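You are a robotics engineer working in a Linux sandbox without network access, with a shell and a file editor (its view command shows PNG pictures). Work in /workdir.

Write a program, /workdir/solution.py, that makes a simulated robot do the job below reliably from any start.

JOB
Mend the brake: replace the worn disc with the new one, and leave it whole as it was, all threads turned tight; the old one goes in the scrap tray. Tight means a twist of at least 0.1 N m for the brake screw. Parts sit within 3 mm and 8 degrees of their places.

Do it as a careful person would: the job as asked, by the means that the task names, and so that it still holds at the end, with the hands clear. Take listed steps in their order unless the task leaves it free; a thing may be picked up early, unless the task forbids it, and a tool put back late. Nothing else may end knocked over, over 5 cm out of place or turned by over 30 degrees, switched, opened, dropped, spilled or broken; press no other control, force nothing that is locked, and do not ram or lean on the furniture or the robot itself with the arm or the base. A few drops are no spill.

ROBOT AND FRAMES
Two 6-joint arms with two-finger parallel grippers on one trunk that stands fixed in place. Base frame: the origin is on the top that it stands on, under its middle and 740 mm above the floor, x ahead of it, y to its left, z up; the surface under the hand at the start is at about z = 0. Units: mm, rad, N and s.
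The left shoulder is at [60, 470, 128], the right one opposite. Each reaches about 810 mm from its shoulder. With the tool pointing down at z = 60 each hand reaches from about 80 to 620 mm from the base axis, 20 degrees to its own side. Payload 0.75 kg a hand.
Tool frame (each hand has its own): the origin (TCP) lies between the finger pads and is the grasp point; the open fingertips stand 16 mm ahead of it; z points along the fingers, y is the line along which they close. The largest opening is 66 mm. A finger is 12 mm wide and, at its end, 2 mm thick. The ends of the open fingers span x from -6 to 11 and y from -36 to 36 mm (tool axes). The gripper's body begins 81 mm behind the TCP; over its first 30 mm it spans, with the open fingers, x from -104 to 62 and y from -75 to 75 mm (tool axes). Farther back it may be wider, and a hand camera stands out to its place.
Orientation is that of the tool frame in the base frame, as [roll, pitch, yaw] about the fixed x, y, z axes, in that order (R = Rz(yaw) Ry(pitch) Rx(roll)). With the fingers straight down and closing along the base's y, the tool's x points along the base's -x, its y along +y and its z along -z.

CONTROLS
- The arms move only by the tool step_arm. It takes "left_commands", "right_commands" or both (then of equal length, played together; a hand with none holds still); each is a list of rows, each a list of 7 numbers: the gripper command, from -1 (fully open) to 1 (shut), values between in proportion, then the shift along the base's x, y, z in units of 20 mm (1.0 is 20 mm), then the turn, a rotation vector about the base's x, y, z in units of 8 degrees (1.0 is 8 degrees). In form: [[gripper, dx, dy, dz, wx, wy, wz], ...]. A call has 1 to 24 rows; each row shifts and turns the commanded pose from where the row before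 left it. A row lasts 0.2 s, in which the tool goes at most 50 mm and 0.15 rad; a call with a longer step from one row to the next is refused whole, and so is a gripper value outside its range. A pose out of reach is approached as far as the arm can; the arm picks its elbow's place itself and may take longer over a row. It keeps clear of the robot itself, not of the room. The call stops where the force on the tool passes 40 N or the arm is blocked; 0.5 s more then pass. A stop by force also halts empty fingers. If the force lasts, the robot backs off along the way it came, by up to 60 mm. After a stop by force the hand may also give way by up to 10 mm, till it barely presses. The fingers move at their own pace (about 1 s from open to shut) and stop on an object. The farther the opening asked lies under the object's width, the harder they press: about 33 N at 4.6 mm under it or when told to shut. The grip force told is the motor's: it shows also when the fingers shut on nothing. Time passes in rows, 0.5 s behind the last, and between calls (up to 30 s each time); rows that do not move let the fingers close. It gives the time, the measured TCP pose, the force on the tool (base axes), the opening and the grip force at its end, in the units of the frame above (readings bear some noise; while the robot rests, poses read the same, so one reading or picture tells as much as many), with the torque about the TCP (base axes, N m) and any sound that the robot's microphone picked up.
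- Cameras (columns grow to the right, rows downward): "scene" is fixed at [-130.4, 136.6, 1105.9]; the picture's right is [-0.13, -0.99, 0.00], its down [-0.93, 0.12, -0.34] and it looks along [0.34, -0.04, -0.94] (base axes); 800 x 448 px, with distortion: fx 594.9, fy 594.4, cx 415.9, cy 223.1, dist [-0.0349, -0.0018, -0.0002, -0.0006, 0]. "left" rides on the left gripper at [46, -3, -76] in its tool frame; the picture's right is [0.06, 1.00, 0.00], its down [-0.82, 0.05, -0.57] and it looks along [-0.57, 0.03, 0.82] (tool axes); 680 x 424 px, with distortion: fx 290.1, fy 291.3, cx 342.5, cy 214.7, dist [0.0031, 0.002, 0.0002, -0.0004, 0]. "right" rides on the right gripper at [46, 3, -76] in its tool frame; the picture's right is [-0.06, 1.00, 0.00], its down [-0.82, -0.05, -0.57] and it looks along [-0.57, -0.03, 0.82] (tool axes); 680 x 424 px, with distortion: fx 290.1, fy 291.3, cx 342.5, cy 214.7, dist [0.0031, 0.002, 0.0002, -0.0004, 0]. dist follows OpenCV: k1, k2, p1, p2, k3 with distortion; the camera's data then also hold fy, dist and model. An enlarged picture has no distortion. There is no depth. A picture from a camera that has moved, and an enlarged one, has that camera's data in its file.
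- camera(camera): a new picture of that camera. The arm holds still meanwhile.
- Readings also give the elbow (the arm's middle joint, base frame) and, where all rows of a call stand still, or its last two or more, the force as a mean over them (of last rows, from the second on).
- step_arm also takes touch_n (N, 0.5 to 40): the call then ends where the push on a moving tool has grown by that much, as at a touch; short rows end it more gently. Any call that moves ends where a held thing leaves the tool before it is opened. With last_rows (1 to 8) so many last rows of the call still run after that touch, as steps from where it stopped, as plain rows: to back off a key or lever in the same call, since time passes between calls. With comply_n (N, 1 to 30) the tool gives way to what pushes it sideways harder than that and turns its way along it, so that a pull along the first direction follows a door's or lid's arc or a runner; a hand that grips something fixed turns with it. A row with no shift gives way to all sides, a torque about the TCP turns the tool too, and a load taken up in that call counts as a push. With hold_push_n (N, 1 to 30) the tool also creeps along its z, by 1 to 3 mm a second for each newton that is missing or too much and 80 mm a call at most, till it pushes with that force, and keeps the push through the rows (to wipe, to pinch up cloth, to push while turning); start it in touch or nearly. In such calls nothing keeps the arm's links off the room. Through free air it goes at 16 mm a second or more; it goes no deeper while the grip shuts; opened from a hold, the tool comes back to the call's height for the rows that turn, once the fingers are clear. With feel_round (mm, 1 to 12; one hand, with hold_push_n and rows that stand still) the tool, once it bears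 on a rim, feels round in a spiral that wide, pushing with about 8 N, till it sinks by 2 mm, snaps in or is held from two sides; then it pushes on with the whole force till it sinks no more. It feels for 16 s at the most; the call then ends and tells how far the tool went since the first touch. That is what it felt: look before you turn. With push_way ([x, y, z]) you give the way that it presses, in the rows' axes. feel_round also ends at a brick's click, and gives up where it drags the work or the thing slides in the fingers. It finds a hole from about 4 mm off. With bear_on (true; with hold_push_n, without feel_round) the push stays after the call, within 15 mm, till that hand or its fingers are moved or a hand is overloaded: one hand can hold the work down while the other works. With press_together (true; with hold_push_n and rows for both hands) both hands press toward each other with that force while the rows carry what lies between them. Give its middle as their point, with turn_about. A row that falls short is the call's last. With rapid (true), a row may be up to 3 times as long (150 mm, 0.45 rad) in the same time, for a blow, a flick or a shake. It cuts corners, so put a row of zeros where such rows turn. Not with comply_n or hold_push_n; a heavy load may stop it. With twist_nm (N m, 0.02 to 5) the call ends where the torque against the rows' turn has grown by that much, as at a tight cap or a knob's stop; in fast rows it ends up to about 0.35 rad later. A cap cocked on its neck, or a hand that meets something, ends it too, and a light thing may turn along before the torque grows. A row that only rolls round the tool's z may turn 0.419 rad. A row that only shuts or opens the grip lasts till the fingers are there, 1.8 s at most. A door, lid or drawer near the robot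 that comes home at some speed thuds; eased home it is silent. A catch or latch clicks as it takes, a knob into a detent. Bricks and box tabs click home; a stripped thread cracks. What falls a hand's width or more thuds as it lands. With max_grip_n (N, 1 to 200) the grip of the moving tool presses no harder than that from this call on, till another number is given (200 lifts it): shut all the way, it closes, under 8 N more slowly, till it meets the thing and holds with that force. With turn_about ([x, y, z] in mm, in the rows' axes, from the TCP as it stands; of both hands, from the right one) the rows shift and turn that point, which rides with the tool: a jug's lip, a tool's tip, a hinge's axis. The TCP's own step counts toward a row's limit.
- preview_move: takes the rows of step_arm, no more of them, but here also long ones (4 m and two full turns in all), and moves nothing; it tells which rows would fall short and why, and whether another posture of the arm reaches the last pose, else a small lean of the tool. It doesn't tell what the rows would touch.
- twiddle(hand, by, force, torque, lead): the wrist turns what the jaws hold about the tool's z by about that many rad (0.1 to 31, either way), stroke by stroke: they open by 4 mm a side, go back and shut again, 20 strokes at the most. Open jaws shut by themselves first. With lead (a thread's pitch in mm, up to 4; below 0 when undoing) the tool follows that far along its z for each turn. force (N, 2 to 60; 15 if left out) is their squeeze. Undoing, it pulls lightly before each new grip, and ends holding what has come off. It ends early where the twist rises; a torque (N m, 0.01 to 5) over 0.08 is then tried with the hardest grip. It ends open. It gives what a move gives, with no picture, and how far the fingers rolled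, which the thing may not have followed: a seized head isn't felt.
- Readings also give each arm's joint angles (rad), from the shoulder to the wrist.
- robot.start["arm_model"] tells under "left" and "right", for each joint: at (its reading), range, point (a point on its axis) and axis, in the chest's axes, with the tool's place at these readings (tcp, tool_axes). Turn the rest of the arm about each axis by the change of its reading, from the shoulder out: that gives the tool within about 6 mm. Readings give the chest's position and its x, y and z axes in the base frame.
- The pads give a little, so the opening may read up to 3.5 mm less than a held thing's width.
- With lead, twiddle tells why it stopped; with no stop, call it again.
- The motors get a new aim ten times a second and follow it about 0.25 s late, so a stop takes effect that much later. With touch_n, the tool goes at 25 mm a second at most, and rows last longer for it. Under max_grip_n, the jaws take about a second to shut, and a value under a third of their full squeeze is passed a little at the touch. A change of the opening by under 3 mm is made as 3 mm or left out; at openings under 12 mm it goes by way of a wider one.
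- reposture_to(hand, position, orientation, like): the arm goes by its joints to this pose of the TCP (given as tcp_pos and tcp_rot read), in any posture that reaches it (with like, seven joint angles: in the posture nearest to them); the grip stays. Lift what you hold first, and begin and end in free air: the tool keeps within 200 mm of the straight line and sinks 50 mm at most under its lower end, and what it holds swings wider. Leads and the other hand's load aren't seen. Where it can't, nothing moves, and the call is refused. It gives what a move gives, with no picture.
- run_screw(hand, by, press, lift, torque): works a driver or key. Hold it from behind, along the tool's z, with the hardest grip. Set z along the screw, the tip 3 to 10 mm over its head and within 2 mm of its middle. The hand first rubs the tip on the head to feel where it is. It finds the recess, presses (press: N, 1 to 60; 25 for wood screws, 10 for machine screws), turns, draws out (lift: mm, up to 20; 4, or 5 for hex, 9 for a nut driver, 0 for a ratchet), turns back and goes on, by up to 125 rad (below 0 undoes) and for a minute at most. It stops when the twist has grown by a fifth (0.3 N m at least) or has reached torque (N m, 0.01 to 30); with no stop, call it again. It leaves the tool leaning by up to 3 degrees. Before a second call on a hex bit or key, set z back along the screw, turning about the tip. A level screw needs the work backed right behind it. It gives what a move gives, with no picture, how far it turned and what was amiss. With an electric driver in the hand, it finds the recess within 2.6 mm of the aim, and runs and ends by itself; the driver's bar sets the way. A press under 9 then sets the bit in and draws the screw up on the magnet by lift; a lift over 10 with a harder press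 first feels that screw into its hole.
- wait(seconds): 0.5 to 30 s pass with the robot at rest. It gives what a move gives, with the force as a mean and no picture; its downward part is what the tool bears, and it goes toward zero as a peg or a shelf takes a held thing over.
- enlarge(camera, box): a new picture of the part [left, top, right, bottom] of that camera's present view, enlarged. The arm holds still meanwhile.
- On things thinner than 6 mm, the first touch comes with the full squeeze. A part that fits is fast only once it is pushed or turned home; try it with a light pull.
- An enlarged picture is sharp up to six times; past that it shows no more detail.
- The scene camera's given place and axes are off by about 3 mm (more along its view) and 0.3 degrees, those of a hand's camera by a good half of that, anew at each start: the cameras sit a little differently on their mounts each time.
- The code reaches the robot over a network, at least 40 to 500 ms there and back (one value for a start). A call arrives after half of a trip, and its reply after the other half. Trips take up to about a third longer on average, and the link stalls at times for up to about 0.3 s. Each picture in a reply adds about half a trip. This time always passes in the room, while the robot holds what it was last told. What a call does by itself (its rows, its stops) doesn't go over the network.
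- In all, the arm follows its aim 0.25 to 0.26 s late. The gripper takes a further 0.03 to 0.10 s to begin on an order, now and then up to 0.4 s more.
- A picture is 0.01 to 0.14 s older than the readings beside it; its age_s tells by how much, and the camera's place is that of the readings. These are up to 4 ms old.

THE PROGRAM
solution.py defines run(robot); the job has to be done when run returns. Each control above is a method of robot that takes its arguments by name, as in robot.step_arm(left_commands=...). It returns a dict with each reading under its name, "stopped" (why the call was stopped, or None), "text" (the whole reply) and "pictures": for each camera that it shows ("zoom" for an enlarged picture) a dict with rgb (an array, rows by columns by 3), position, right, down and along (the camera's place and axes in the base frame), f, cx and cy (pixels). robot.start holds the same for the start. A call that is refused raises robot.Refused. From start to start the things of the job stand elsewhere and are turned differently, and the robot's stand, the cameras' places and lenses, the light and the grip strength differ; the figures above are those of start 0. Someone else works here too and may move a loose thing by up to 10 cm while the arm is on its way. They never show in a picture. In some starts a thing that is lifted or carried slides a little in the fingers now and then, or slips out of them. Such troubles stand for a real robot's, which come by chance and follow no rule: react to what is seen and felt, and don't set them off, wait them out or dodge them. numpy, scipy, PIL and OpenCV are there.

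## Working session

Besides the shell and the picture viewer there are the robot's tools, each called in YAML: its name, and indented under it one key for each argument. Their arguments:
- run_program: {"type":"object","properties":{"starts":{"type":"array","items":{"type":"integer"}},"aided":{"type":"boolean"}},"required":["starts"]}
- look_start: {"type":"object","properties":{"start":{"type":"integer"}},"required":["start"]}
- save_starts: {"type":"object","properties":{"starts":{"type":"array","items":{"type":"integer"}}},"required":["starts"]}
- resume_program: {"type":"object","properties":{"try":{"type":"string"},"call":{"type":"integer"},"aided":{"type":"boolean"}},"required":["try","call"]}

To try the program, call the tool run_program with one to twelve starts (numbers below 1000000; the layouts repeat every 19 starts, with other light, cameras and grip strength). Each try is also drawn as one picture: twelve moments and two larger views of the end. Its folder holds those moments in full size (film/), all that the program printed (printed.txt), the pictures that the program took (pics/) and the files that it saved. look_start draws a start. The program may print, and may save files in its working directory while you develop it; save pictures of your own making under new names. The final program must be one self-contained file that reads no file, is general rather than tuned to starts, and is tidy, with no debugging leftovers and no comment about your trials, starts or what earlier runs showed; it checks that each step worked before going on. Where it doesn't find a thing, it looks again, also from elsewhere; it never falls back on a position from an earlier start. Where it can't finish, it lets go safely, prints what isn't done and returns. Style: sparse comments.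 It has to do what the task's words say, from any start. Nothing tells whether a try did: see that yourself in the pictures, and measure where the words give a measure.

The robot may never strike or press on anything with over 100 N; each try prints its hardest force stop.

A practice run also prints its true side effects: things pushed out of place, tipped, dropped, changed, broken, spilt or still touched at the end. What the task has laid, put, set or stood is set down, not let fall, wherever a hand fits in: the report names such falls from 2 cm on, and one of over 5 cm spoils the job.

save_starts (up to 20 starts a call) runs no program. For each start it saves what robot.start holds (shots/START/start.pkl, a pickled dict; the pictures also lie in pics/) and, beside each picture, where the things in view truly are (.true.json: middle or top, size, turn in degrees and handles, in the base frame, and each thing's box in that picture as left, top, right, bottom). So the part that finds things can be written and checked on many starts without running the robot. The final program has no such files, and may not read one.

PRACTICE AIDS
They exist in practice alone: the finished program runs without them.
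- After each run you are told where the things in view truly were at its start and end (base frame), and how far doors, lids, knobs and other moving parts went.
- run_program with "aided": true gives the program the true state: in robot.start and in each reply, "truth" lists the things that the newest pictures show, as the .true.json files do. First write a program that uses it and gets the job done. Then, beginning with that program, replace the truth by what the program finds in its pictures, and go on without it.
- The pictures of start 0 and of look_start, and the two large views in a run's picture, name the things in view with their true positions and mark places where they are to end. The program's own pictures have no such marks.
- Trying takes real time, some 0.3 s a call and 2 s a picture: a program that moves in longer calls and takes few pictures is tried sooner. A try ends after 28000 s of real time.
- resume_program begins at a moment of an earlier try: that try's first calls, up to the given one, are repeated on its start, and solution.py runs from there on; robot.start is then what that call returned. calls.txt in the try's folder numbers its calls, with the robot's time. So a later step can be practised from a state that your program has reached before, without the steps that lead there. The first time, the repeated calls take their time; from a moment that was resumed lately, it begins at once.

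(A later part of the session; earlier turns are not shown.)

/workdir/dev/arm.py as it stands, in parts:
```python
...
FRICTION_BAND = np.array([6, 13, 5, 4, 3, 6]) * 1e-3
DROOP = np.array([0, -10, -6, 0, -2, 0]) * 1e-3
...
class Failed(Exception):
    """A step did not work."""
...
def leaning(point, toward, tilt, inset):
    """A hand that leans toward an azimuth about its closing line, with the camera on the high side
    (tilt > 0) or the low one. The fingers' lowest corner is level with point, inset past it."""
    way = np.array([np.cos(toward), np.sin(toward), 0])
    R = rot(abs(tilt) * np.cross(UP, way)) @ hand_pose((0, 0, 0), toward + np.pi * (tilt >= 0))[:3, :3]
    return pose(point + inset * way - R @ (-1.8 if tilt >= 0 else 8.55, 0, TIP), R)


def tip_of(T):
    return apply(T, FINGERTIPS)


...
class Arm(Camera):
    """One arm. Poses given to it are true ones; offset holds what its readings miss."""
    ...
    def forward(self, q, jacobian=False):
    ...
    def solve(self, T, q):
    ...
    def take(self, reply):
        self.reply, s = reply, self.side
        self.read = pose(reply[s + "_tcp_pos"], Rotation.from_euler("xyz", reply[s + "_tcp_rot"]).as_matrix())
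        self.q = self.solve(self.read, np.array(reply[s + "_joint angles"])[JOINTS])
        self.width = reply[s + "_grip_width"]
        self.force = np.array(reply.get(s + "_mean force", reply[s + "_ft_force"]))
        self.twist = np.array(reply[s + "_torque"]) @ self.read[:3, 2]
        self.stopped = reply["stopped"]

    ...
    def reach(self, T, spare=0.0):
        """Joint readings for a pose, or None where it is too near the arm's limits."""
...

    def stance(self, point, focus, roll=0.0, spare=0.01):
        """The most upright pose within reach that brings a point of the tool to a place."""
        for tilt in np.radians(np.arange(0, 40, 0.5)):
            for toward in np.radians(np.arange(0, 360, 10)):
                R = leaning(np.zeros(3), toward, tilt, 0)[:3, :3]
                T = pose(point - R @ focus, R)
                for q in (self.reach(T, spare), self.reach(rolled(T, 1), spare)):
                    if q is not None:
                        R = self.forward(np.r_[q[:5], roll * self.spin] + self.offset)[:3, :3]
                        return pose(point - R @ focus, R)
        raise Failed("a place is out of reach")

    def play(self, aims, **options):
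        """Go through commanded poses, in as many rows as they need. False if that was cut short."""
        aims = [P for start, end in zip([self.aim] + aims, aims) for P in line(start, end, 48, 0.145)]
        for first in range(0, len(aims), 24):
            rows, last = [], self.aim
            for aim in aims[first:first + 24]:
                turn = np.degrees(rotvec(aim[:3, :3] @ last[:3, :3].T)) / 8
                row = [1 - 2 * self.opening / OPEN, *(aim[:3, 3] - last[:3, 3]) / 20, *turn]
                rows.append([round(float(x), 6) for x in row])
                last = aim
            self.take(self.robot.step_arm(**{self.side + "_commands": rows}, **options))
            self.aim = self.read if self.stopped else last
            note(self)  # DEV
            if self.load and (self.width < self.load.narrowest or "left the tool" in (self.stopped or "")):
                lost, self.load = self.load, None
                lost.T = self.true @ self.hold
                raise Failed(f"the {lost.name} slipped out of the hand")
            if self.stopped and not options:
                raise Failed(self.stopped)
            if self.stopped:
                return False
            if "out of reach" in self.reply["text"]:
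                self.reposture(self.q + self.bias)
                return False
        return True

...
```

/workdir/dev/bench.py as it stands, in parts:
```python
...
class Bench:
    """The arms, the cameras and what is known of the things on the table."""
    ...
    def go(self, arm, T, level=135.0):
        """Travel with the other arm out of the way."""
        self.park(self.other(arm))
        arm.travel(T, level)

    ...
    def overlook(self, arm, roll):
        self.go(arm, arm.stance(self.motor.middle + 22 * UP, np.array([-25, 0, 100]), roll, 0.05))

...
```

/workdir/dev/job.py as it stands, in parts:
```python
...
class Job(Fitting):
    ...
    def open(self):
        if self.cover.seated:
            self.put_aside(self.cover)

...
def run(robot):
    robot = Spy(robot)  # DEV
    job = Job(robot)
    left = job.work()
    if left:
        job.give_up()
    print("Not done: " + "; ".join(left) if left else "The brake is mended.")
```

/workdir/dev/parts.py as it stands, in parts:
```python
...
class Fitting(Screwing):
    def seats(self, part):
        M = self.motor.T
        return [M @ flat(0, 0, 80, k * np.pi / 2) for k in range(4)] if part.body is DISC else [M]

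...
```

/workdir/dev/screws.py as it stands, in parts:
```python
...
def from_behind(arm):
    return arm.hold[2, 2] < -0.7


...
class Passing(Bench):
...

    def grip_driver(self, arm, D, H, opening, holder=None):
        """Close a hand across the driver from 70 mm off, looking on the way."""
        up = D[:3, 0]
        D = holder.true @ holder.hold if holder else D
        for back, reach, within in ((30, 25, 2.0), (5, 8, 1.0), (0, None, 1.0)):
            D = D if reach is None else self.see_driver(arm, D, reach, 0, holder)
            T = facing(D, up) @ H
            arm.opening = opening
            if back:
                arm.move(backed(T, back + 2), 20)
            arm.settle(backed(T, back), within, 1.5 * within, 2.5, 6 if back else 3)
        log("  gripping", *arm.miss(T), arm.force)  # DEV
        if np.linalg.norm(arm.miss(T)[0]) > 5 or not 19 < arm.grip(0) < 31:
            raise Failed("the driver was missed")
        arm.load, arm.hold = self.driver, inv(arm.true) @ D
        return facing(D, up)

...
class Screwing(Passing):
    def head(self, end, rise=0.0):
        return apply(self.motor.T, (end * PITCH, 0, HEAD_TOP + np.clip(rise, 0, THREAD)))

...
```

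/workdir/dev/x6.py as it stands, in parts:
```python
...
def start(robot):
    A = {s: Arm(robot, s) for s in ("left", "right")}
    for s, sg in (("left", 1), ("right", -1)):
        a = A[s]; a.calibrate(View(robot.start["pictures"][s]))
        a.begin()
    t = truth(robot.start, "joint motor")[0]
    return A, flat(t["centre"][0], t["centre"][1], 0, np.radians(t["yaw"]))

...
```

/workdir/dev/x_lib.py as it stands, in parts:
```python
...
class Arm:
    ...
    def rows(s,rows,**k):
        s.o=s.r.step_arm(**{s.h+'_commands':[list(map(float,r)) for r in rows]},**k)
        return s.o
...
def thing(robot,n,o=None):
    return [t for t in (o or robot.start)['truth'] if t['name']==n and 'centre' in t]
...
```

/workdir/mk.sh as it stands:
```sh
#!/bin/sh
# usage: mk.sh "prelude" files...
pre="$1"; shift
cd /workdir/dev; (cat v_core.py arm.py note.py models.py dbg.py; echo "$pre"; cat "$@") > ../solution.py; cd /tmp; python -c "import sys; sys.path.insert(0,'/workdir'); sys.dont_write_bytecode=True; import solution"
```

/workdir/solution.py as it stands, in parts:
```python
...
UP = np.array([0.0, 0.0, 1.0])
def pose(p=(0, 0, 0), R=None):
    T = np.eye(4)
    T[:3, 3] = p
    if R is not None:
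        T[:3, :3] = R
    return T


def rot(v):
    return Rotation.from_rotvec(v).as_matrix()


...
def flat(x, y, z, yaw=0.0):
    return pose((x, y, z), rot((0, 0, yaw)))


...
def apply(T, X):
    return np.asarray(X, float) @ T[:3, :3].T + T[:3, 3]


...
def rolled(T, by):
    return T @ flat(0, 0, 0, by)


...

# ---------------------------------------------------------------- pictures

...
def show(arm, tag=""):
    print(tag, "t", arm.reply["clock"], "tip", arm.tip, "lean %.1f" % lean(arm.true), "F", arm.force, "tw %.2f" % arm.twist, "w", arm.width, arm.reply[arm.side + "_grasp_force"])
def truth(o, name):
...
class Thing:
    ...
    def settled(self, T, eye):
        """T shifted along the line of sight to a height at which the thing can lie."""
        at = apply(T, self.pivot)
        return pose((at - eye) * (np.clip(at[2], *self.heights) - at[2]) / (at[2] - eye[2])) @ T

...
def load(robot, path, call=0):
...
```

```bash
cd /workdir; cat dev/t30.py dev/lay.py; sed -n 8,70p runs/060_start9/log.txt | grep -v "^  fit\|^    \S\|File"; tail -22 runs/060_start9/moves.txt
```

```text
import sys, pickle, time, os; os.chdir('/tmp'); sys.path.insert(0,'/workdir'); sys.dont_write_bytecode=True
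import solution as S
from solution import *
S.log=print
L=pickle.load(open('/workdir/dev/layouts.pkl','rb'))
class R: pass
for k in sorted(L):
    r=R(); r.start=pickle.load(open(f'/workdir/shots/{k}/start.pkl','rb'))
    if k==0: job=Job(r)
    g=lambda n,z=0: flat(*L[k][n]['centre'][:2],z,np.radians(L[k][n]['yaw']))
    M=job.motor.T=g('joint motor'); job.tray.T=g('scrap tray'); job.new.T=g('new disc',L[k]['new disc']['centre'][2])
    job.driver.T=(g('cross screwdriver',24) if 'cross screwdriver' in L[k] else flat(-200,0,24))@pose((102,0,0),np.c_[UP,(0,1,0),(-1,0,0)])
    job.worn.seated=job.cover.seated=True
    print('--',k, job.new.middle, job.driver.middle); t=time.time()
    free = job.arms[int(job.new.middle[1] < 0 and job.tray.middle[1] > 0)]
    job.other(free).load = job.driver
    job.plan(job.new,[job.new.T])
    job.other(free).load = None
    job.plan(job.cover,[M])
    job.cover.seated=False; job.cover.T=flat(-300,0,-84)
    job.plan(job.worn,[job.tray.T@flat(0,0,8,a) for a in np.radians(range(0,360,20))])
    job.worn.seated=False; job.worn.T=job.tray.T
    job.plan(job.new,job.seats(job.new))
    print('   %.1fs'%(time.time()-t))
import json,glob,sys
for s in list(range(0,23))+[100,1001,5002,70003,123456,999999]:
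    d={}
    for f in glob.glob(f'/workdir/shots/{s}/pics/000_*.true.json'):
        j=json.load(open(f))
        j=j['things'] if isinstance(j,dict) and 'things' in j else j
        for t in j:
            if 'centre' in t: d.setdefault(t['name'],{})[tuple(t['centre'])]=t
    def g(n): return ' '.join(f"({c[0]:.0f},{c[1]:.0f},{c[2]:.0f}|{t.get('yaw',0):.0f})" for c,t in d.get(n,{}).items())
    print(s,'M',g('joint motor'),'D',g('new disc'),'T',g('scrap tray'),'B',g('repair board'),'S',g('cross screwdriver'))
hover [ -0.31   0.18 -31.17] [ 0.59  0.47 -0.23] 595.5 [ -1.67 -17.89  -4.45   2.55  -2.8   -2.54]
       lower [ 0.03  0.39 -1.62] [0.3 0.6 1.7]
       lower [-0.44 -0.16  3.59] [-0.6  0.4  1.6]
   sunk [ -0.29  -0.06 -21.03] [-0.19  0.03  0.17] [-0.6  0.4  1.6]
hover [  0.05   0.05 -10.19] [ 0.64 -0.27  0.01] 605.1 [ -1.47 -22.33  -6.65   1.2   -2.8    1.22]
       lower [ 0.18  0.12 -0.3 ] [-0.8  2.8 -0.1]
       lower [0.   0.47 4.12] [-0.1  0.7  2.3]
   sunk [-0.05  0.37 -0.16] [ 0.01 -0.55 -0.14] [-0.1  0.7  2.3]
       lower [-0.05  0.37 -0.86] [-2.3  6.9  6.3]
       lower [-0.05  0.37 -0.86] [-0.6  3.4  6.7]
   seated [-0.05  0.37  0.14] [ 0.01 -0.55 -0.14] [-0.6  3.4  6.7]
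TROUBLE fitting the new disc a place is out of reach 615.9
Traceback (most recent call last):
<run_path>.Failed: a place is out of reach
l 581.3 c-q [  0.71 -18.5  -16.91  -2.16   7.11   8.31] q [1261.5   52.6 2236.1  286.9 1062.3  891.5] bias [ -0.18 -13.    -4.39   1.16   0.64   3.23] F [-0.7 -0.9 -4.1] tip [ 86.38 202.04  19.26] w 44.8
l 583.2 c-q [  1.51 -19.65 -15.98  -1.92   3.67  10.62] q [1260.7  -10.2 2195.4  271.7 1164.6  921.1] bias [ -0.18 -13.84  -5.06   2.7    1.35   3.23] F [-0.7  0.  -2.8] tip [ 86.46 202.11  47.56] w 44.8
l 587.6 c-q [ -4.26 -13.08 -11.79   1.88  -5.14   6.49] q [1182.4  564.3 1037.5  209.  1378.9 2385.6] bias [ -0.18 -14.76  -5.49   2.74  -0.12   3.23] F [-3.7  9.6 -2.9] tip [219.49 -58.53 134.05] w 44.8
l 588.5 c-q [ -5.1  -12.4   -7.79   2.85  -8.45   0.2 ] q [1181.9  567.3 1033.4  208.6 1373.9 2391. ] bias [ -0.18 -14.76  -5.49   2.73  -0.14   3.23] F [-2.7  6.5 -1.1] tip [220.62 -60.24 134.03] w 44.8
l 590.9 c-q [  0.84 -34.43   0.75   7.86  -3.41  -2.78] q [1249.5  339.2 1429.   208.3 1202.  2428.1] bias [ -0.18 -14.57  -5.47   2.71  -0.11   3.23] F [ 2.7 -7.8  0.2] tip [170.59 -12.15 124.6 ] w 44.8
l 591.8 c-q [ -1.9  -17.56   1.09  -2.22  -6.74  -5.27] q [1249.7  338.5 1455.8  207.  1171.4 2418.9] bias [ -1.69 -18.28  -4.58   2.67  -0.48   3.23] F [ 1.3 -3.8  1.3] tip [171.04 -11.18 117.12] w 44.8
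l 593.2 c-q [ -1.33 -19.35   2.67  -3.2   -9.46  -5.87] q [1249.3  339.8 1488.1  206.3 1129.4 2396.9] bias [ -1.75 -18.06  -4.24   2.15  -2.17   1.99] F [ 1.7 -3.8  2.4] tip [171.43 -11.29 107.6 ] w 44.8
l 594.5 c-q [ -1.15 -17.17  -6.56   3.02  -5.93  -6.77] q [1248.8  338.5 1491.4  203.7 1125.2 2395.2] bias [ -1.63 -18.45  -3.29   0.42  -4.35   1.06] F [ 0.1  0.7 -0.3] tip [172.18 -10.97 107.48] w 44.8
l 595.5 c-q [ -2.1  -17.46  -4.86   7.91  -4.93  -9.22] q [1249.4  337.9 1491.9  204.9 1120.8 2395.2] bias [ -1.49 -18.07  -4.27   1.19  -3.66   0.15] F [ 0.1 -0.4 -0.4] tip [171.99 -11.83 107.83] w 44.8
l 597.0 c-q [-1.67 -6.31 -7.06 -0.1   2.05 -1.25] q [1249.4  347.  1494.6  207.6 1116.  2393.9] bias [ -1.67 -17.89  -4.44   2.56  -2.78  -2.54] F [0.3 0.6 1.7] tip [171.65 -12.04 102.79] w 44.8
l 598.5 c-q [-1.   -7.29 -7.57  1.45  2.32  0.39] q [1248.7  357.1 1495.1  206.  1115.7 2392.2] bias [ -1.67 -17.89  -4.43   2.55  -2.74  -2.54] F [-0.6  0.4  1.6] tip [172.13 -11.5   97.59] w 44.8
l 600.5 c-q [-1.34 -8.33 -4.59 -0.9  -1.25  2.28] q [1248.7  359.1 1516.8  214.2 1086.5 2381.9] bias [ -1.67 -17.89  -4.43   2.56  -2.76  -2.54] F [ 0.2 -0.8  2. ] tip [171.12 -11.63  91.06] w 44.8
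l 601.9 c-q [ -1.48 -18.74  -1.07  -0.95  -5.12   9.8 ] q [1248.5  359.9 1531.   217.8 1066.  2383.8] bias [ -1.67 -17.89  -4.43   2.56  -2.77  -2.54] F [ 1.5 -3.5  0.9] tip [171.03 -11.73  86.77] w 44.8
l 602.8 c-q [ -2.05 -31.78  -8.9   -0.54   1.82   6.43] q [1248.9  358.4 1534.7  212.2 1061.7 2390.4] bias [ -1.61 -18.14  -5.25   1.46  -2.47   0.63] F [ 1.5 -6.9 -2.2] tip [171.81 -11.24  86.27] w 44.8
l 603.7 c-q [ -1.02 -33.22  -6.98   4.84  -6.08   1.88] q [1248.2  357.8 1535.3  215.4 1061.5 2389. ] bias [ -1.74 -18.46  -6.34   2.46  -1.18   0.53] F [ 1.5 -4.5 -2.4] tip [171.58 -11.25  86.48] w 44.8
l 605.1 c-q [ -1.35 -35.31  -6.9    0.1   -2.     1.87] q [1248.   357.2 1535.7  217.  1060.4 2388.1] bias [ -1.53 -20.34  -6.54   1.67  -3.14   0.94] F [ 2.  -6.3 -1.9] tip [171.61 -11.66  86.8 ] w 44.8
l 606.9 c-q [-2.09 -8.17 -6.87  1.66  0.15  0.34] q [1248.7  368.1 1535.9  216.5 1057.5 2389. ] bias [ -1.47 -22.33  -6.64   1.19  -2.77   1.22] F [-0.8  2.8 -0.1] tip [171.48 -11.74  81.43] w 44.8
l 608.6 c-q [-1.08 -5.95 -8.29 -1.57  5.72  4.75] q [1247.6  376.9 1537.3  219.7 1051.9 2384.6] bias [ -1.47 -22.33  -6.63   1.2   -2.75   1.21] F [-0.1  0.7  2.3] tip [171.66 -12.09  77.01] w 44.8
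l 610.5 c-q [-1.47 -1.58 -7.15  1.09 -1.91  1.43] q [1247.6  377.2 1537.9  219.8 1051.1 2384.3] bias [ -1.47 -22.33  -6.63   1.2   -2.75   1.21] F [-2.3  6.9  6.3] tip [171.73 -11.99  76.51] w 44.8
l 612.1 c-q [-1.47 -1.24 -7.15  1.09 -1.91  1.43] q [1247.6  377.2 1537.9  219.8 1051.1 2384.3] bias [ -1.47 -22.33  -6.63   1.2   -2.75   1.21] F [-0.6  3.4  6.7] tip [171.73 -11.99  76.51] w 44.8
l 614.2 c-q [ -4.    -1.81  -5.13   2.16 -12.35   2.72] q [1250.2  377.8 1535.8  218.8 1061.5 2383. ] bias [ -1.47 -20.75  -5.58  -0.21  -1.97   1.21] F [-0.42  2.08  0.19] tip [169.95 -10.75  76.42] w 57.8
l 615.9 c-q [ -4.02 -31.97 -13.95   0.85  -0.18   7.05] q [1250.2  340.7 1463.6  201.7 1166.4 2412.1] bias [ -1.47 -20.75  -5.58  -0.21  -1.97   1.21] F [ 0.2 -0.1 -3.6] tip [170.75 -10.64 113.65] w 57.8
```

```bash
cd /workdir/dev; python - <<'E'
def sub(f, a, b, n=1):
    s = open(f).read(); assert s.count(a) >= 1, (f, a); open(f, "w").write(s.replace(a, b) if n == 0 else s.replace(a, b, n))
s = open("arm.py").read()
a, b = s.index("    def stance(self"), s.index("    def play(self")
s = s[:a] + '''    def stance(self, point, focus, roll=0.0, spare=0.01):
        """The most upright pose within reach that brings a point of the tool to a place."""
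        def joints(R, focus):
            T = pose(point - R @ focus, R)
            q = self.reach(T, spare)
            return self.reach(rolled(T, 1), spare) if q is None else q

        for tilt in np.radians(np.arange(0, 40, 0.5)):
            for toward in np.radians(np.arange(0, 360, 10)):
                q = joints(leaning(np.zeros(3), toward, tilt, 0)[:3, :3], focus * UP)
                if q is not None:
                    R = self.forward(np.r_[q[:5], roll * self.spin] + self.offset)[:3, :3]
                    if joints(R, focus) is not None:
                        return pose(point - R @ focus, R)
        raise Failed("a place is out of reach")

''' + s[b:]
open("arm.py", "w").write(s)
sub("bench.py", "self.go(arm, arm.stance(self.motor.middle + 22 * UP, np.array([-25, 0, 100]), roll, 0.05))", "self.go(arm, arm.stance(self.motor.middle + 22 * UP, np.array([-25, 0, 100]), np.clip(roll, -2.7, 2.7), 0.05))")
E
cat > mock.py <<'E'
"""Kinematic smoke test of solution.py: python mock.py [fault rate] layouts..."""
import sys, pickle, time, os, traceback; os.chdir('/tmp'); sys.path.insert(0,'/workdir'); sys.dont_write_bytecode=True
import numpy as np
import solution as S
from solution import *
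L=pickle.load(open('/workdir/dev/layouts.pkl','rb'))
class Refused(Exception): pass
class Mock:
    Refused=Refused
    def __init__(self,k,rate,seed):
        self.start=pickle.load(open(f'/workdir/shots/{k}/start.pkl','rb')); self._n=0; self.t=0; self.rng=np.random.default_rng(seed); self.rate=rate
        self.kin={s:Arm(self,s) for s in ('left','right')}
        self.st={s:dict(aim=a.read,q=a.q.copy(),c=a.q.copy(),w=66.0,F=np.zeros(3)) for s,a in self.kin.items()}
        self.rise={1:0.0,-1:0.0}; self.job=None; self.notes=[]
    def fault(self,k=1): return self.rng.random()<self.rate*k
    def reply(self,stopped=None,text=''):
        self._n+=1; o=dict(clock=round(self.t,1),stopped=stopped,text=text,pictures={})
        for s,a in self.kin.items():
            st=self.st[s]; T=a.forward(st['q'])
            o.update({s+'_tcp_pos':T[:3,3],s+'_tcp_rot':Rotation.from_matrix(T[:3,:3]).as_euler('xyz'),s+'_joint angles':np.insert(st['q'],2,0),s+'_grip_width':st['w'],s+'_ft_force':st['F'],s+'_torque':np.zeros(3),s+'_grasp_force':0})
        return o
    def pic(self,camera):
        p=dict(self.start['pictures'][camera]); p['rgb']=np.full_like(p['rgb'],128); self.t+=.25; o=self.reply(); o['pictures']={camera:p,'zoom':p}; return o
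    def camera(self,camera): return self.pic(camera)
    def enlarge(self,camera,box):
        assert box[2]>box[0] and box[3]>box[1] and min(box)>=0,box
        return self.pic(camera)
    def reposture_to(self,hand,position,orientation,like):
        st=self.st[hand]; st['c']=np.delete(like,2); st['q']=st['c']-DROOP; st['aim']=self.kin[hand].forward(st['c']); self.t+=3; return self.reply()
    def step_arm(self,twist_nm=None,**kw):
        (key,rows),=kw.items(); s=key.split('_')[0]; a,st=self.kin[s],self.st[s]; job=self.job; arm=job.arms[s=='right']
        assert 1<=len(rows)<=24; text=''; stopped=None; roll0=st['q'][5]
        for r in rows:
            r=np.array(r); v=np.radians(r[4:]*8); A=st['aim']; assert np.isfinite(r).all() and abs(r[0])<=1
            pure=np.linalg.norm(r[1:4])*20<1 and np.linalg.norm(np.cross(v,A[:3,2]))<0.01
            assert np.linalg.norm(r[1:4])*20<=50 and np.linalg.norm(v)<=(0.419 if pure else 0.15),r
            st['aim']=pose(A[:3,3]+r[1:4]*20,rot(v)@A[:3,:3]); c=a.solve(st['aim'],st['c']); lim=a.limits+(-.008,.008)
            if np.any(c<lim[:,0]) or np.any(c>lim[:,1]) or np.abs(a.forward(c)-st['aim']).max()>.1:
                text='out of reach'; self.notes.append(('reach',s,self.t,np.round(c,2))); c=np.clip(c,*lim.T)
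            st['c']=c; free=c-DROOP-(arm.bias-arm.droop)+self.rng.normal(0,.0015,6)
            st['q']=np.clip(st['q'],free-FRICTION_BAND,free+FRICTION_BAND); self.t+=.2
        T,J=a.forward(st['q'],True); st['F']=np.zeros(3); M=job.motor.T; pen=0
        if isinstance(arm.load,Part):
            P=T@arm.hold; low=apply(P,arm.load.foot*UP); near=np.linalg.norm(low[:2]-M[:2,3])<20
            pen=(apply(job.seats(arm.load)[0],arm.load.foot*UP)[2] if near else 4)-low[2]
        elif arm.load and from_behind(arm):
            tip=(T@arm.hold)[:3,3]
            for e in (1,-1):
                h=job.head(e,self.rise[e])
                if np.linalg.norm(tip[:2]-h[:2])<9 and tip[2]<h[2]-3:
                    pen=h[2]-3-tip[2]; turn=(st['q'][5]-roll0)*a.spin
                    if abs(turn)>1:
                        self.rise[e]=np.clip(self.rise[e]-turn/6.28*.78,0,4)
                        if self.rise[e]==0 and twist_nm: stopped='the torque grew'
        if pen>0: st['q'][1]+=pen/J[2,1]; st['F'][2]=2*pen
        opening=(1-rows[-1][0])*33
        if opening>0: st['w']=opening
        elif not arm.load and (st['w']>30 and st.get('open',1)):
            st['w']=22.4; tip=tip_of(T)
            if not any(f.name in('grip_driver','pass_on') for f in traceback.extract_stack()):
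                st['w']=[f for f,_ in traceback.walk_stack(None) if f.f_code.co_name=='take'][0].f_locals['part'].span
            if self.fault(8): st['w']=0
        elif arm.load and self.fault(.15): st['w']=0
        st['open']=opening>0
        if self.fault(.1): stopped='force'
        if stopped: st['aim']=a.forward(st['q'])
        self.t+=.75; return self.reply(stopped,text)
def one(k,rate,seed):
    S.fit_pose=lambda views,body,T,*a,**kw:(T,0.9,100)
    r=Mock(k,rate,seed)
    S.fit_pose=lambda views,body,T,*a,**kw:(T,0.9 if not r.fault() else .3,100)
    S.locate=lambda view,body,guesses,*a,**kw:(guesses[0],0.9 if not r.fault(2) else .3,100)
    g=lambda n,z=0: flat(*L[k][n]['centre'][:2],z,np.radians(L[k][n]['yaw']))
    D=(g('cross screwdriver',24) if 'cross screwdriver' in L[k] else flat(224,246,24,-1.48))@pose((102,0,0),np.c_[UP,(0,1,0),(-1,0,0)])
    true=dict(motor=g('joint motor'),tray=g('scrap tray'),driver=D); true['new disc']=g('new disc',L[k]['new disc']['centre'][2])
    def spot(self,thing,camera,view):
        if r.fault(10): return False
        T=true[thing.name] if thing.T is None else thing.T
        thing.T=thing.settled(T,apply(T,thing.pivot)+1000*UP); return True
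    S.Bench.spot=spot
    def rise(self,end):
        RISE(self,end); return r.rise[end]
    S.Screwing.rise=rise
    def misfit(self,arm,part,G):
        MISFIT(self,arm,part,G); return 2.0 if part is self.cover else 0.3
    S.Fitting.misfit=misfit
    init=S.Job.__init__
    def spy(self,robot): r.job=self; init(self,robot)
    S.Job.__init__=spy; t=time.time()
    try: S.run(r)
    except Exception: traceback.print_exc(limit=-5,file=sys.stdout)
    S.Job.__init__=init
    print('== layout',k,'sim %.0f s, %d calls, cpu %.0f s'%(r.t,r._n,time.time()-t),r.rise,r.notes[:3],flush=True)
RISE,MISFIT=S.Screwing.rise,S.Fitting.misfit
S.save=lambda *a:None
if os.environ.get('V'): S.log=print
rate=float(sys.argv[1])
for k in sys.argv[2:]: one(int(k)%19,rate,int(k))
E
cd ..; ./mk.sh "" bench.py screws.py parts.py job.py; time python dev/mock.py 0 9
```

```text
   !! 11.8 None ['']
   !! 12.7 None ['']
   !! 18.5 None ['']
   !! 19.5 None ['']
   !! 24.8 None ['']
   !! 25.8 None ['']
   !! 31.4 None ['']
   !! 32.3 None ['']
   !! 37.6 None ['']
   !! 39.0 None ['']
   !! 40.6 None ['']
   !! 42.2 None ['']
   !! 43.1 None ['']
   !! 44.1 None ['']
   !! 45.0 None ['']
   !! 46.8 None ['']
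   !! 52.6 None ['']
   !! 55.9 None ['']
   !! 56.9 None ['']
   !! 62.7 None ['']
   !! 65.2 None ['']
   !! 66.2 None ['']
   !! 68.0 None ['']
   !! 68.9 None ['']
   !! 70.7 None ['']
   !! 71.7 None ['']
   !! 72.9 None ['']
   !! 73.8 None ['']
   !! 75.0 None ['']
   !! 76.0 None ['']
   !! 76.9 None ['']
   !! 78.7 None ['']
   !! 84.2 None ['']
   !! 85.2 None ['']
   !! 91.0 None ['']
   !! 96.5 None ['']
   !! 98.9 None ['']
   !! 99.8 None ['']
   !! 101.3 None ['']
   !! 102.5 None ['']
   !! 103.8 None ['']
   !! 108.4 None ['']
   !! 109.5 None ['']
   !! 113.1 None ['']
   !! 114.3 None ['']
   !! 115.6 None ['']
   !! 120.2 None ['']
   !! 121.3 None ['']
   !! 124.9 None ['']
   !! 126.1 None ['']
   !! 127.4 None ['']
   !! 132.0 None ['']
   !! 133.1 None ['']
   !! 136.7 None ['']
   !! 137.9 None ['']
   !! 139.2 None ['']
   !! 143.8 None ['']
   !! 144.9 None ['']
   !! 148.4 None ['']
   !! 149.6 None ['']
   !! 151.0 None ['']
   !! 155.5 None ['']
   !! 156.7 None ['']
   !! 160.2 None ['']
   !! 164.6 None ['']
   !! 165.5 None ['']
   !! 170.1 None ['']
   !! 171.1 None ['']
   !! 172.5 None ['']
   !! 174.1 None ['']
   !! 178.7 None ['']
   !! 179.8 None ['']
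   !! 183.4 None ['']
   !! 184.6 None ['']
   !! 185.9 None ['']
   !! 190.5 None ['']
   !! 191.6 None ['']
   !! 195.2 None ['']
   !! 196.9 None ['']
   !! 197.9 None ['']
   !! 199.3 None ['']
   !! 200.9 None ['']
   !! 205.5 None ['']
   !! 206.6 None ['']
   !! 210.2 None ['']
   !! 211.4 None ['']
   !! 212.7 None ['']
   !! 217.3 None ['']
   !! 218.4 None ['']
   !! 222.0 None ['']
   !! 223.6 None ['']
   !! 228.1 None ['']
   !! 229.3 None ['']
   !! 232.8 None ['']
   !! 234.4 None ['']
   !! 239.0 None ['']
   !! 240.1 None ['']
   !! 243.7 None ['']
   !! 245.3 None ['']
   !! 249.8 None ['']
   !! 251.0 None ['']
   !! 254.5 None ['']
   !! 259.3 None ['']
   !! 260.2 None ['']
   !! 265.2 None ['']
   !! 266.2 None ['']
   !! 267.6 None ['']
   !! 268.8 None ['']
   !! 270.2 None ['']
   !! 274.7 None ['']
   !! 275.9 None ['']
   !! 279.4 None ['']
   !! 281.0 None ['']
   !! 285.6 None ['']
   !! 286.7 None ['']
   !! 290.3 None ['']
   !! 295.8 None ['']
   !! 300.6 None ['']
   !! 301.5 None ['']
   !! 307.3 None ['']
   !! 308.3 None ['']
   !! 309.9 None ['']
   !! 310.8 None ['']
   !! 312.4 None ['']
   !! 313.4 None ['']
   !! 314.3 None ['']
   !! 315.3 None ['']
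   !! 316.2 None ['']
   !! 318.2 None ['']
   !! 323.7 None ['']
   !! 325.7 None ['']
   !! 326.6 None ['']
   !! 332.4 None ['']
   !! 335.4 None ['']
   !! 337.1 None ['']
   !! 338.1 None ['']
   !! 339.0 None ['']
   !! 340.8 None ['']
   !! 341.7 None ['']
   !! 343.5 None ['']
   !! 348.9 None ['']
   !! 349.8 None ['']
   !! 355.4 None ['']
   !! 358.9 None ['']
   !! 359.9 None ['']
   !! 365.7 None ['']
   !! 371.0 None ['']
   !! 372.0 None ['']
   !! 373.8 None ['']
   !! 375.0 None ['']
   !! 376.5 None ['']
   !! 377.5 None ['']
   !! 379.0 None ['']
   !! 380.0 None ['']
   !! 381.7 None ['']
   !! 383.7 None ['']
   !! 386.3 None ['']
   !! 388.0 None ['']
   !! 389.4 None ['']
   !! 390.7 None ['']
   !! 392.1 None ['']
   !! 393.4 None ['']
   !! 394.8 None ['']
   !! 396.1 None ['']
   !! 397.5 None ['']
   !! 398.4 None ['']
   !! 400.2 None ['']
   !! 404.8 None ['']
   !! 405.7 None ['']
   !! 411.3 None ['']
   !! 412.2 None ['']
   !! 413.2 None ['']
   !! 415.0 None ['']
   !! 416.8 None ['']
   !! 417.7 None ['']
   !! 419.3 None ['']
   !! 420.2 None ['']
   !! 422.0 None ['']
   !! 423.9 None ['']
   !! 427.3 None ['']
   !! 428.3 None ['']
   !! 429.9 None ['']
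   !! 431.6 None ['']
   !! 433.0 None ['']
   !! 434.3 None ['']
   !! 435.7 None ['']
   !! 437.0 None ['']
   !! 438.4 None ['']
   !! 439.3 None ['']
   !! 441.1 None ['']
   !! 445.1 None ['']
   !! 446.0 None ['']
   !! 450.8 None ['']
   !! 452.3 None ['']
   !! 454.1 None ['']
   !! 455.3 None ['']
   !! 456.9 None ['']
   !! 457.8 None ['']
   !! 459.4 None ['']
   !! 460.3 None ['']
   !! 462.1 None ['']
   !! 464.0 None ['']
   !! 469.8 None ['']
   !! 471.0 None ['']
   !! 471.9 None ['']
   !! 473.7 None ['']
   !! 474.7 None ['']
   !! 475.9 None ['']
   !! 476.8 None ['']
   !! 477.8 None ['']
   !! 478.7 None ['']
   !! 479.9 None ['']
   !! 480.9 None ['']
   !! 482.4 None ['']
   !! 484.0 None ['']
   !! 485.8 None ['']
   !! 487.0 None ['']
   !! 488.2 None ['']
   !! 489.9 None ['']
   !! 491.7 None ['']
   !! 493.3 None ['']
   !! 494.8 None ['']
   !! 495.8 None ['']
   !! 497.5 None ['']
   !! 499.9 None ['']
   !! 500.8 None ['']
   !! 504.2 None ['']
   !! 505.8 None ['']
   !! 507.6 None ['']
   !! 509.4 None ['']
   !! 510.3 None ['']
   !! 511.3 None ['']
   !! 512.8 None ['']
   !! 513.8 None ['']
   !! 515.5 None ['']
   !! 517.5 None ['']
   !! 521.3 None ['']
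   !! 522.2 None ['']
   !! 524.0 None ['']
   !! 525.0 None ['']
   !! 526.2 None ['']
   !! 527.4 None ['']
   !! 528.9 None ['']
   !! 530.5 None ['']
   !! 531.9 None ['']
   !! 533.9 None ['']
   !! 535.7 None ['']
   !! 537.5 None ['']
   !! 539.0 None ['']
   !! 540.0 None ['']
   !! 541.7 None ['']
   !! 543.7 None ['']
   !! 544.6 None ['']
   !! 547.2 None ['']
   !! 548.2 None ['']
   !! 550.0 None ['']
   !! 551.2 None ['']
   !! 552.7 None ['']
   !! 553.7 None ['']
   !! 555.2 None ['']
   !! 556.2 None ['']
   !! 557.9 None ['']
   !! 559.9 None ['']
   !! 562.1 None ['']
   !! 563.0 None ['']
   !! 564.8 None ['']
   !! 565.8 None ['']
   !! 567.0 None ['']
   !! 568.2 None ['']
   !! 569.1 None ['']
   !! 570.7 None ['']
   !! 572.2 None ['']
   !! 573.9 None ['']
   !! 574.9 None ['']
   !! 575.8 None ['']
   !! 577.6 None ['']
   !! 579.4 None ['']
   !! 580.9 None ['']
   !! 581.9 None ['']
   !! 583.6 None ['']
   !! 585.8 None ['']
   !! 586.7 None ['']
   !! 592.5 None ['']
   !! 595.7 None ['']
   !! 597.0 None ['']
   !! 598.6 None ['']
   !! 600.2 None ['']
   !! 601.2 None ['']
   !! 602.1 None ['']
   !! 603.1 None ['']
   !! 604.8 None ['']
   !! 610.6 None ['']
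   !! 614.0 None ['']
   !! 614.9 None ['']
   !! 620.8 None ['']
   !! 623.3 None ['']
   !! 624.3 None ['']
   !! 626.1 None ['']
   !! 627.0 None ['']
   !! 628.8 None ['']
   !! 629.8 None ['']
   !! 631.0 None ['']
   !! 631.9 None ['']
   !! 633.1 None ['']
   !! 634.1 None ['']
   !! 635.0 None ['']
   !! 636.8 None ['']
   !! 642.3 None ['']
   !! 643.3 None ['']
   !! 647.9 None ['']
   !! 648.8 None ['']
   !! 650.3 None ['']
   !! 651.5 None ['']
   !! 652.8 None ['']
   !! 657.4 None ['']
   !! 658.5 None ['']
   !! 662.1 None ['']
   !! 663.7 None ['']
   !! 668.2 None ['']
   !! 669.4 None ['']
   !! 672.9 None ['']
   !! 674.5 None ['']
   !! 679.1 None ['']
   !! 680.2 None ['']
   !! 683.8 None ['']
   !! 685.5 None ['']
   !! 686.5 None ['']
   !! 687.9 None ['']
   !! 689.1 None ['']
   !! 690.5 None ['']
   !! 695.0 None ['']
   !! 696.2 None ['']
   !! 699.7 None ['']
   !! 701.3 None ['']
   !! 705.9 None ['']
   !! 707.0 None ['']
   !! 710.6 None ['']
   !! 711.8 None ['']
   !! 713.1 None ['']
   !! 717.7 None ['']
   !! 718.8 None ['']
   !! 722.4 None ['']
   !! 723.6 None ['']
   !! 724.9 None ['']
   !! 729.5 None ['']
   !! 730.6 None ['']
   !! 734.2 None ['']
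   !! 735.8 None ['']
   !! 740.3 None ['']
   !! 741.5 None ['']
   !! 745.0 None ['']
   !! 746.6 None ['']
   !! 751.2 the torque grew ['']
   !! 752.3 None ['']
   !! 755.9 None ['']
   !! 757.5 None ['']
   !! 763.0 None ['']
   !! 764.2 None ['']
   !! 766.3 None ['']
   !! 767.5 None ['']
   !! 768.9 None ['']
   !! 774.4 the torque grew ['']
   !! 775.6 None ['']
   !! 777.7 None ['']
   !! 782.9 None ['']
   !! 783.8 None ['']
   !! 785.8 None ['']
   !! 786.8 None ['']
   !! 791.4 None ['']
   !! 792.3 None ['']
   !! 793.8 None ['']
   !! 795.4 None ['']
   !! 799.9 None ['']
   !! 801.1 None ['']
   !! 804.6 None ['']
   !! 805.8 None ['']
   !! 807.2 None ['']
   !! 811.7 None ['']
   !! 812.9 None ['']
   !! 816.4 None ['']
   !! 817.6 None ['']
   !! 819.0 None ['']
   !! 823.5 the torque grew ['']
   !! 824.7 None ['']
   !! 828.2 None ['']
   !! 829.8 None ['']
   !! 835.4 the torque grew ['']
   !! 836.5 None ['']
   !! 838.7 None ['']
   !! 843.0 None ['']
   !! 844.0 None ['']
   !! 847.2 None ['']
   !! 848.1 None ['']
   !! 853.9 None ['']
   !! 854.9 None ['']
   !! 856.5 None ['']
   !! 857.4 None ['']
   !! 859.0 None ['']
   !! 860.0 None ['']
   !! 860.9 None ['']
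   !! 861.9 None ['']
   !! 862.8 None ['']
   !! 864.8 None ['']
   !! 870.3 None ['']
   !! 872.5 None ['']
   !! 873.4 None ['']
   !! 879.2 None ['']
   !! 882.2 None ['']
   !! 883.9 None ['']
   !! 884.9 None ['']
   !! 886.6 None ['']
   !! 887.6 None ['']
   !! 889.3 None ['']
   !! 894.7 None ['']
   !! 895.7 None ['']
The brake is mended.
== layout 9 sim 896 s, 541 calls, cpu 6 s {1: np.float64(0.0), -1: np.float64(0.0)} []
real	0m6.696s
user	0m6.620s
sys	0m0.262s
```

```bash
cd /workdir; ls; ls dev; wc -l dev/*.py; cat mk.sh
```

```text
dev
mk.sh
pics
runs
shots
solution.py
start0
X9.npy
arm.py
bench.py
dbg.py
dv.py
job.py
job0.py
lay.py
layouts.pkl
mock.py
models.py
mont.py
note.py
old
parts.py
screw.py
screws.py
sets.pkl
t1.py
t10.py
t11.py
t12.py
t13.py
t14.py
t15.py
t16.py
t17.py
t18.py
t19.py
t2.py
t20.py
t21.py
t22.py
t23.py
t24.py
t25.py
t26.py
t27.py
t28.py
t29.py
t3.py
t30.py
t31.py
t32.py
t33.py
t34.py
t35.py
t36.py
t37.py
t4.py
t5.py
t6.py
t7.py
t8.py
t9.py
v_core.py
x1.py
x10.py
x11.py
x12.py
x13.py
x14.py
x15.py
x16.py
x16a.py
x17.py
x17a.py
x18.py
x19.py
x2.py
x20.py
x21.py
x22.py
x23.py
x24.py
x25.py
x26.py
x27.py
x3.py
x4.py
x5.py
x6.py
x7.py
x8.py
x9.py
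x_lib.py
   341 dev/arm.py
   135 dev/bench.py
    45 dev/dbg.py
    81 dev/dv.py
   133 dev/job.py
    97 dev/job0.py
    10 dev/lay.py
    98 dev/mock.py
   120 dev/models.py
    13 dev/mont.py
    18 dev/note.py
   261 dev/parts.py
    65 dev/screw.py
   306 dev/screws.py
     9 dev/t1.py
    13 dev/t10.py
    38 dev/t11.py
     9 dev/t12.py
    15 dev/t13.py
    22 dev/t14.py
    13 dev/t15.py
    12 dev/t16.py
    27 dev/t17.py
    20 dev/t18.py
     9 dev/t19.py
    33 dev/t2.py
    34 dev/t20.py
    11 dev/t21.py
    25 dev/t22.py
    15 dev/t23.py
    14 dev/t24.py
    20 dev/t25.py
     8 dev/t26.py
    40 dev/t27.py
    11 dev/t28.py
    20 dev/t29.py
    10 dev/t3.py
    24 dev/t30.py
    11 dev/t31.py
    17 dev/t32.py
    15 dev/t33.py
    23 dev/t34.py
    32 dev/t35.py
    50 dev/t36.py
    22 dev/t37.py
    14 dev/t4.py
    30 dev/t5.py
    36 dev/t6.py
    17 dev/t7.py
    13 dev/t8.py
     8 dev/t9.py
   416 dev/v_core.py
    30 dev/x1.py
    13 dev/x10.py
    33 dev/x11.py
    21 dev/x12.py
    29 dev/x13.py
    21 dev/x14.py
    17 dev/x15.py
    67 dev/x16.py
    34 dev/x16a.py
    37 dev/x17.py
    22 dev/x17a.py
    27 dev/x18.py
    66 dev/x19.py
    36 dev/x2.py
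    16 dev/x20.py
    25 dev/x21.py
    42 dev/x22.py
    17 dev/x23.py
    32 dev/x24.py
    20 dev/x25.py
     9 dev/x26.py
     9 dev/x27.py
    33 dev/x3.py
    26 dev/x4.py
    25 dev/x5.py
    51 dev/x6.py
    28 dev/x7.py
    28 dev/x8.py
    21 dev/x9.py
    46 dev/x_lib.py
  3760 total
#!/bin/sh
# usage: mk.sh "prelude" files...
pre="$1"; shift
cd /workdir/dev; (cat v_core.py arm.py note.py models.py dbg.py; echo "$pre"; cat "$@") > ../solution.py; cd /tmp; python -c "import sys; sys.path.insert(0,'/workdir'); sys.dont_write_bytecode=True; import solution"
```

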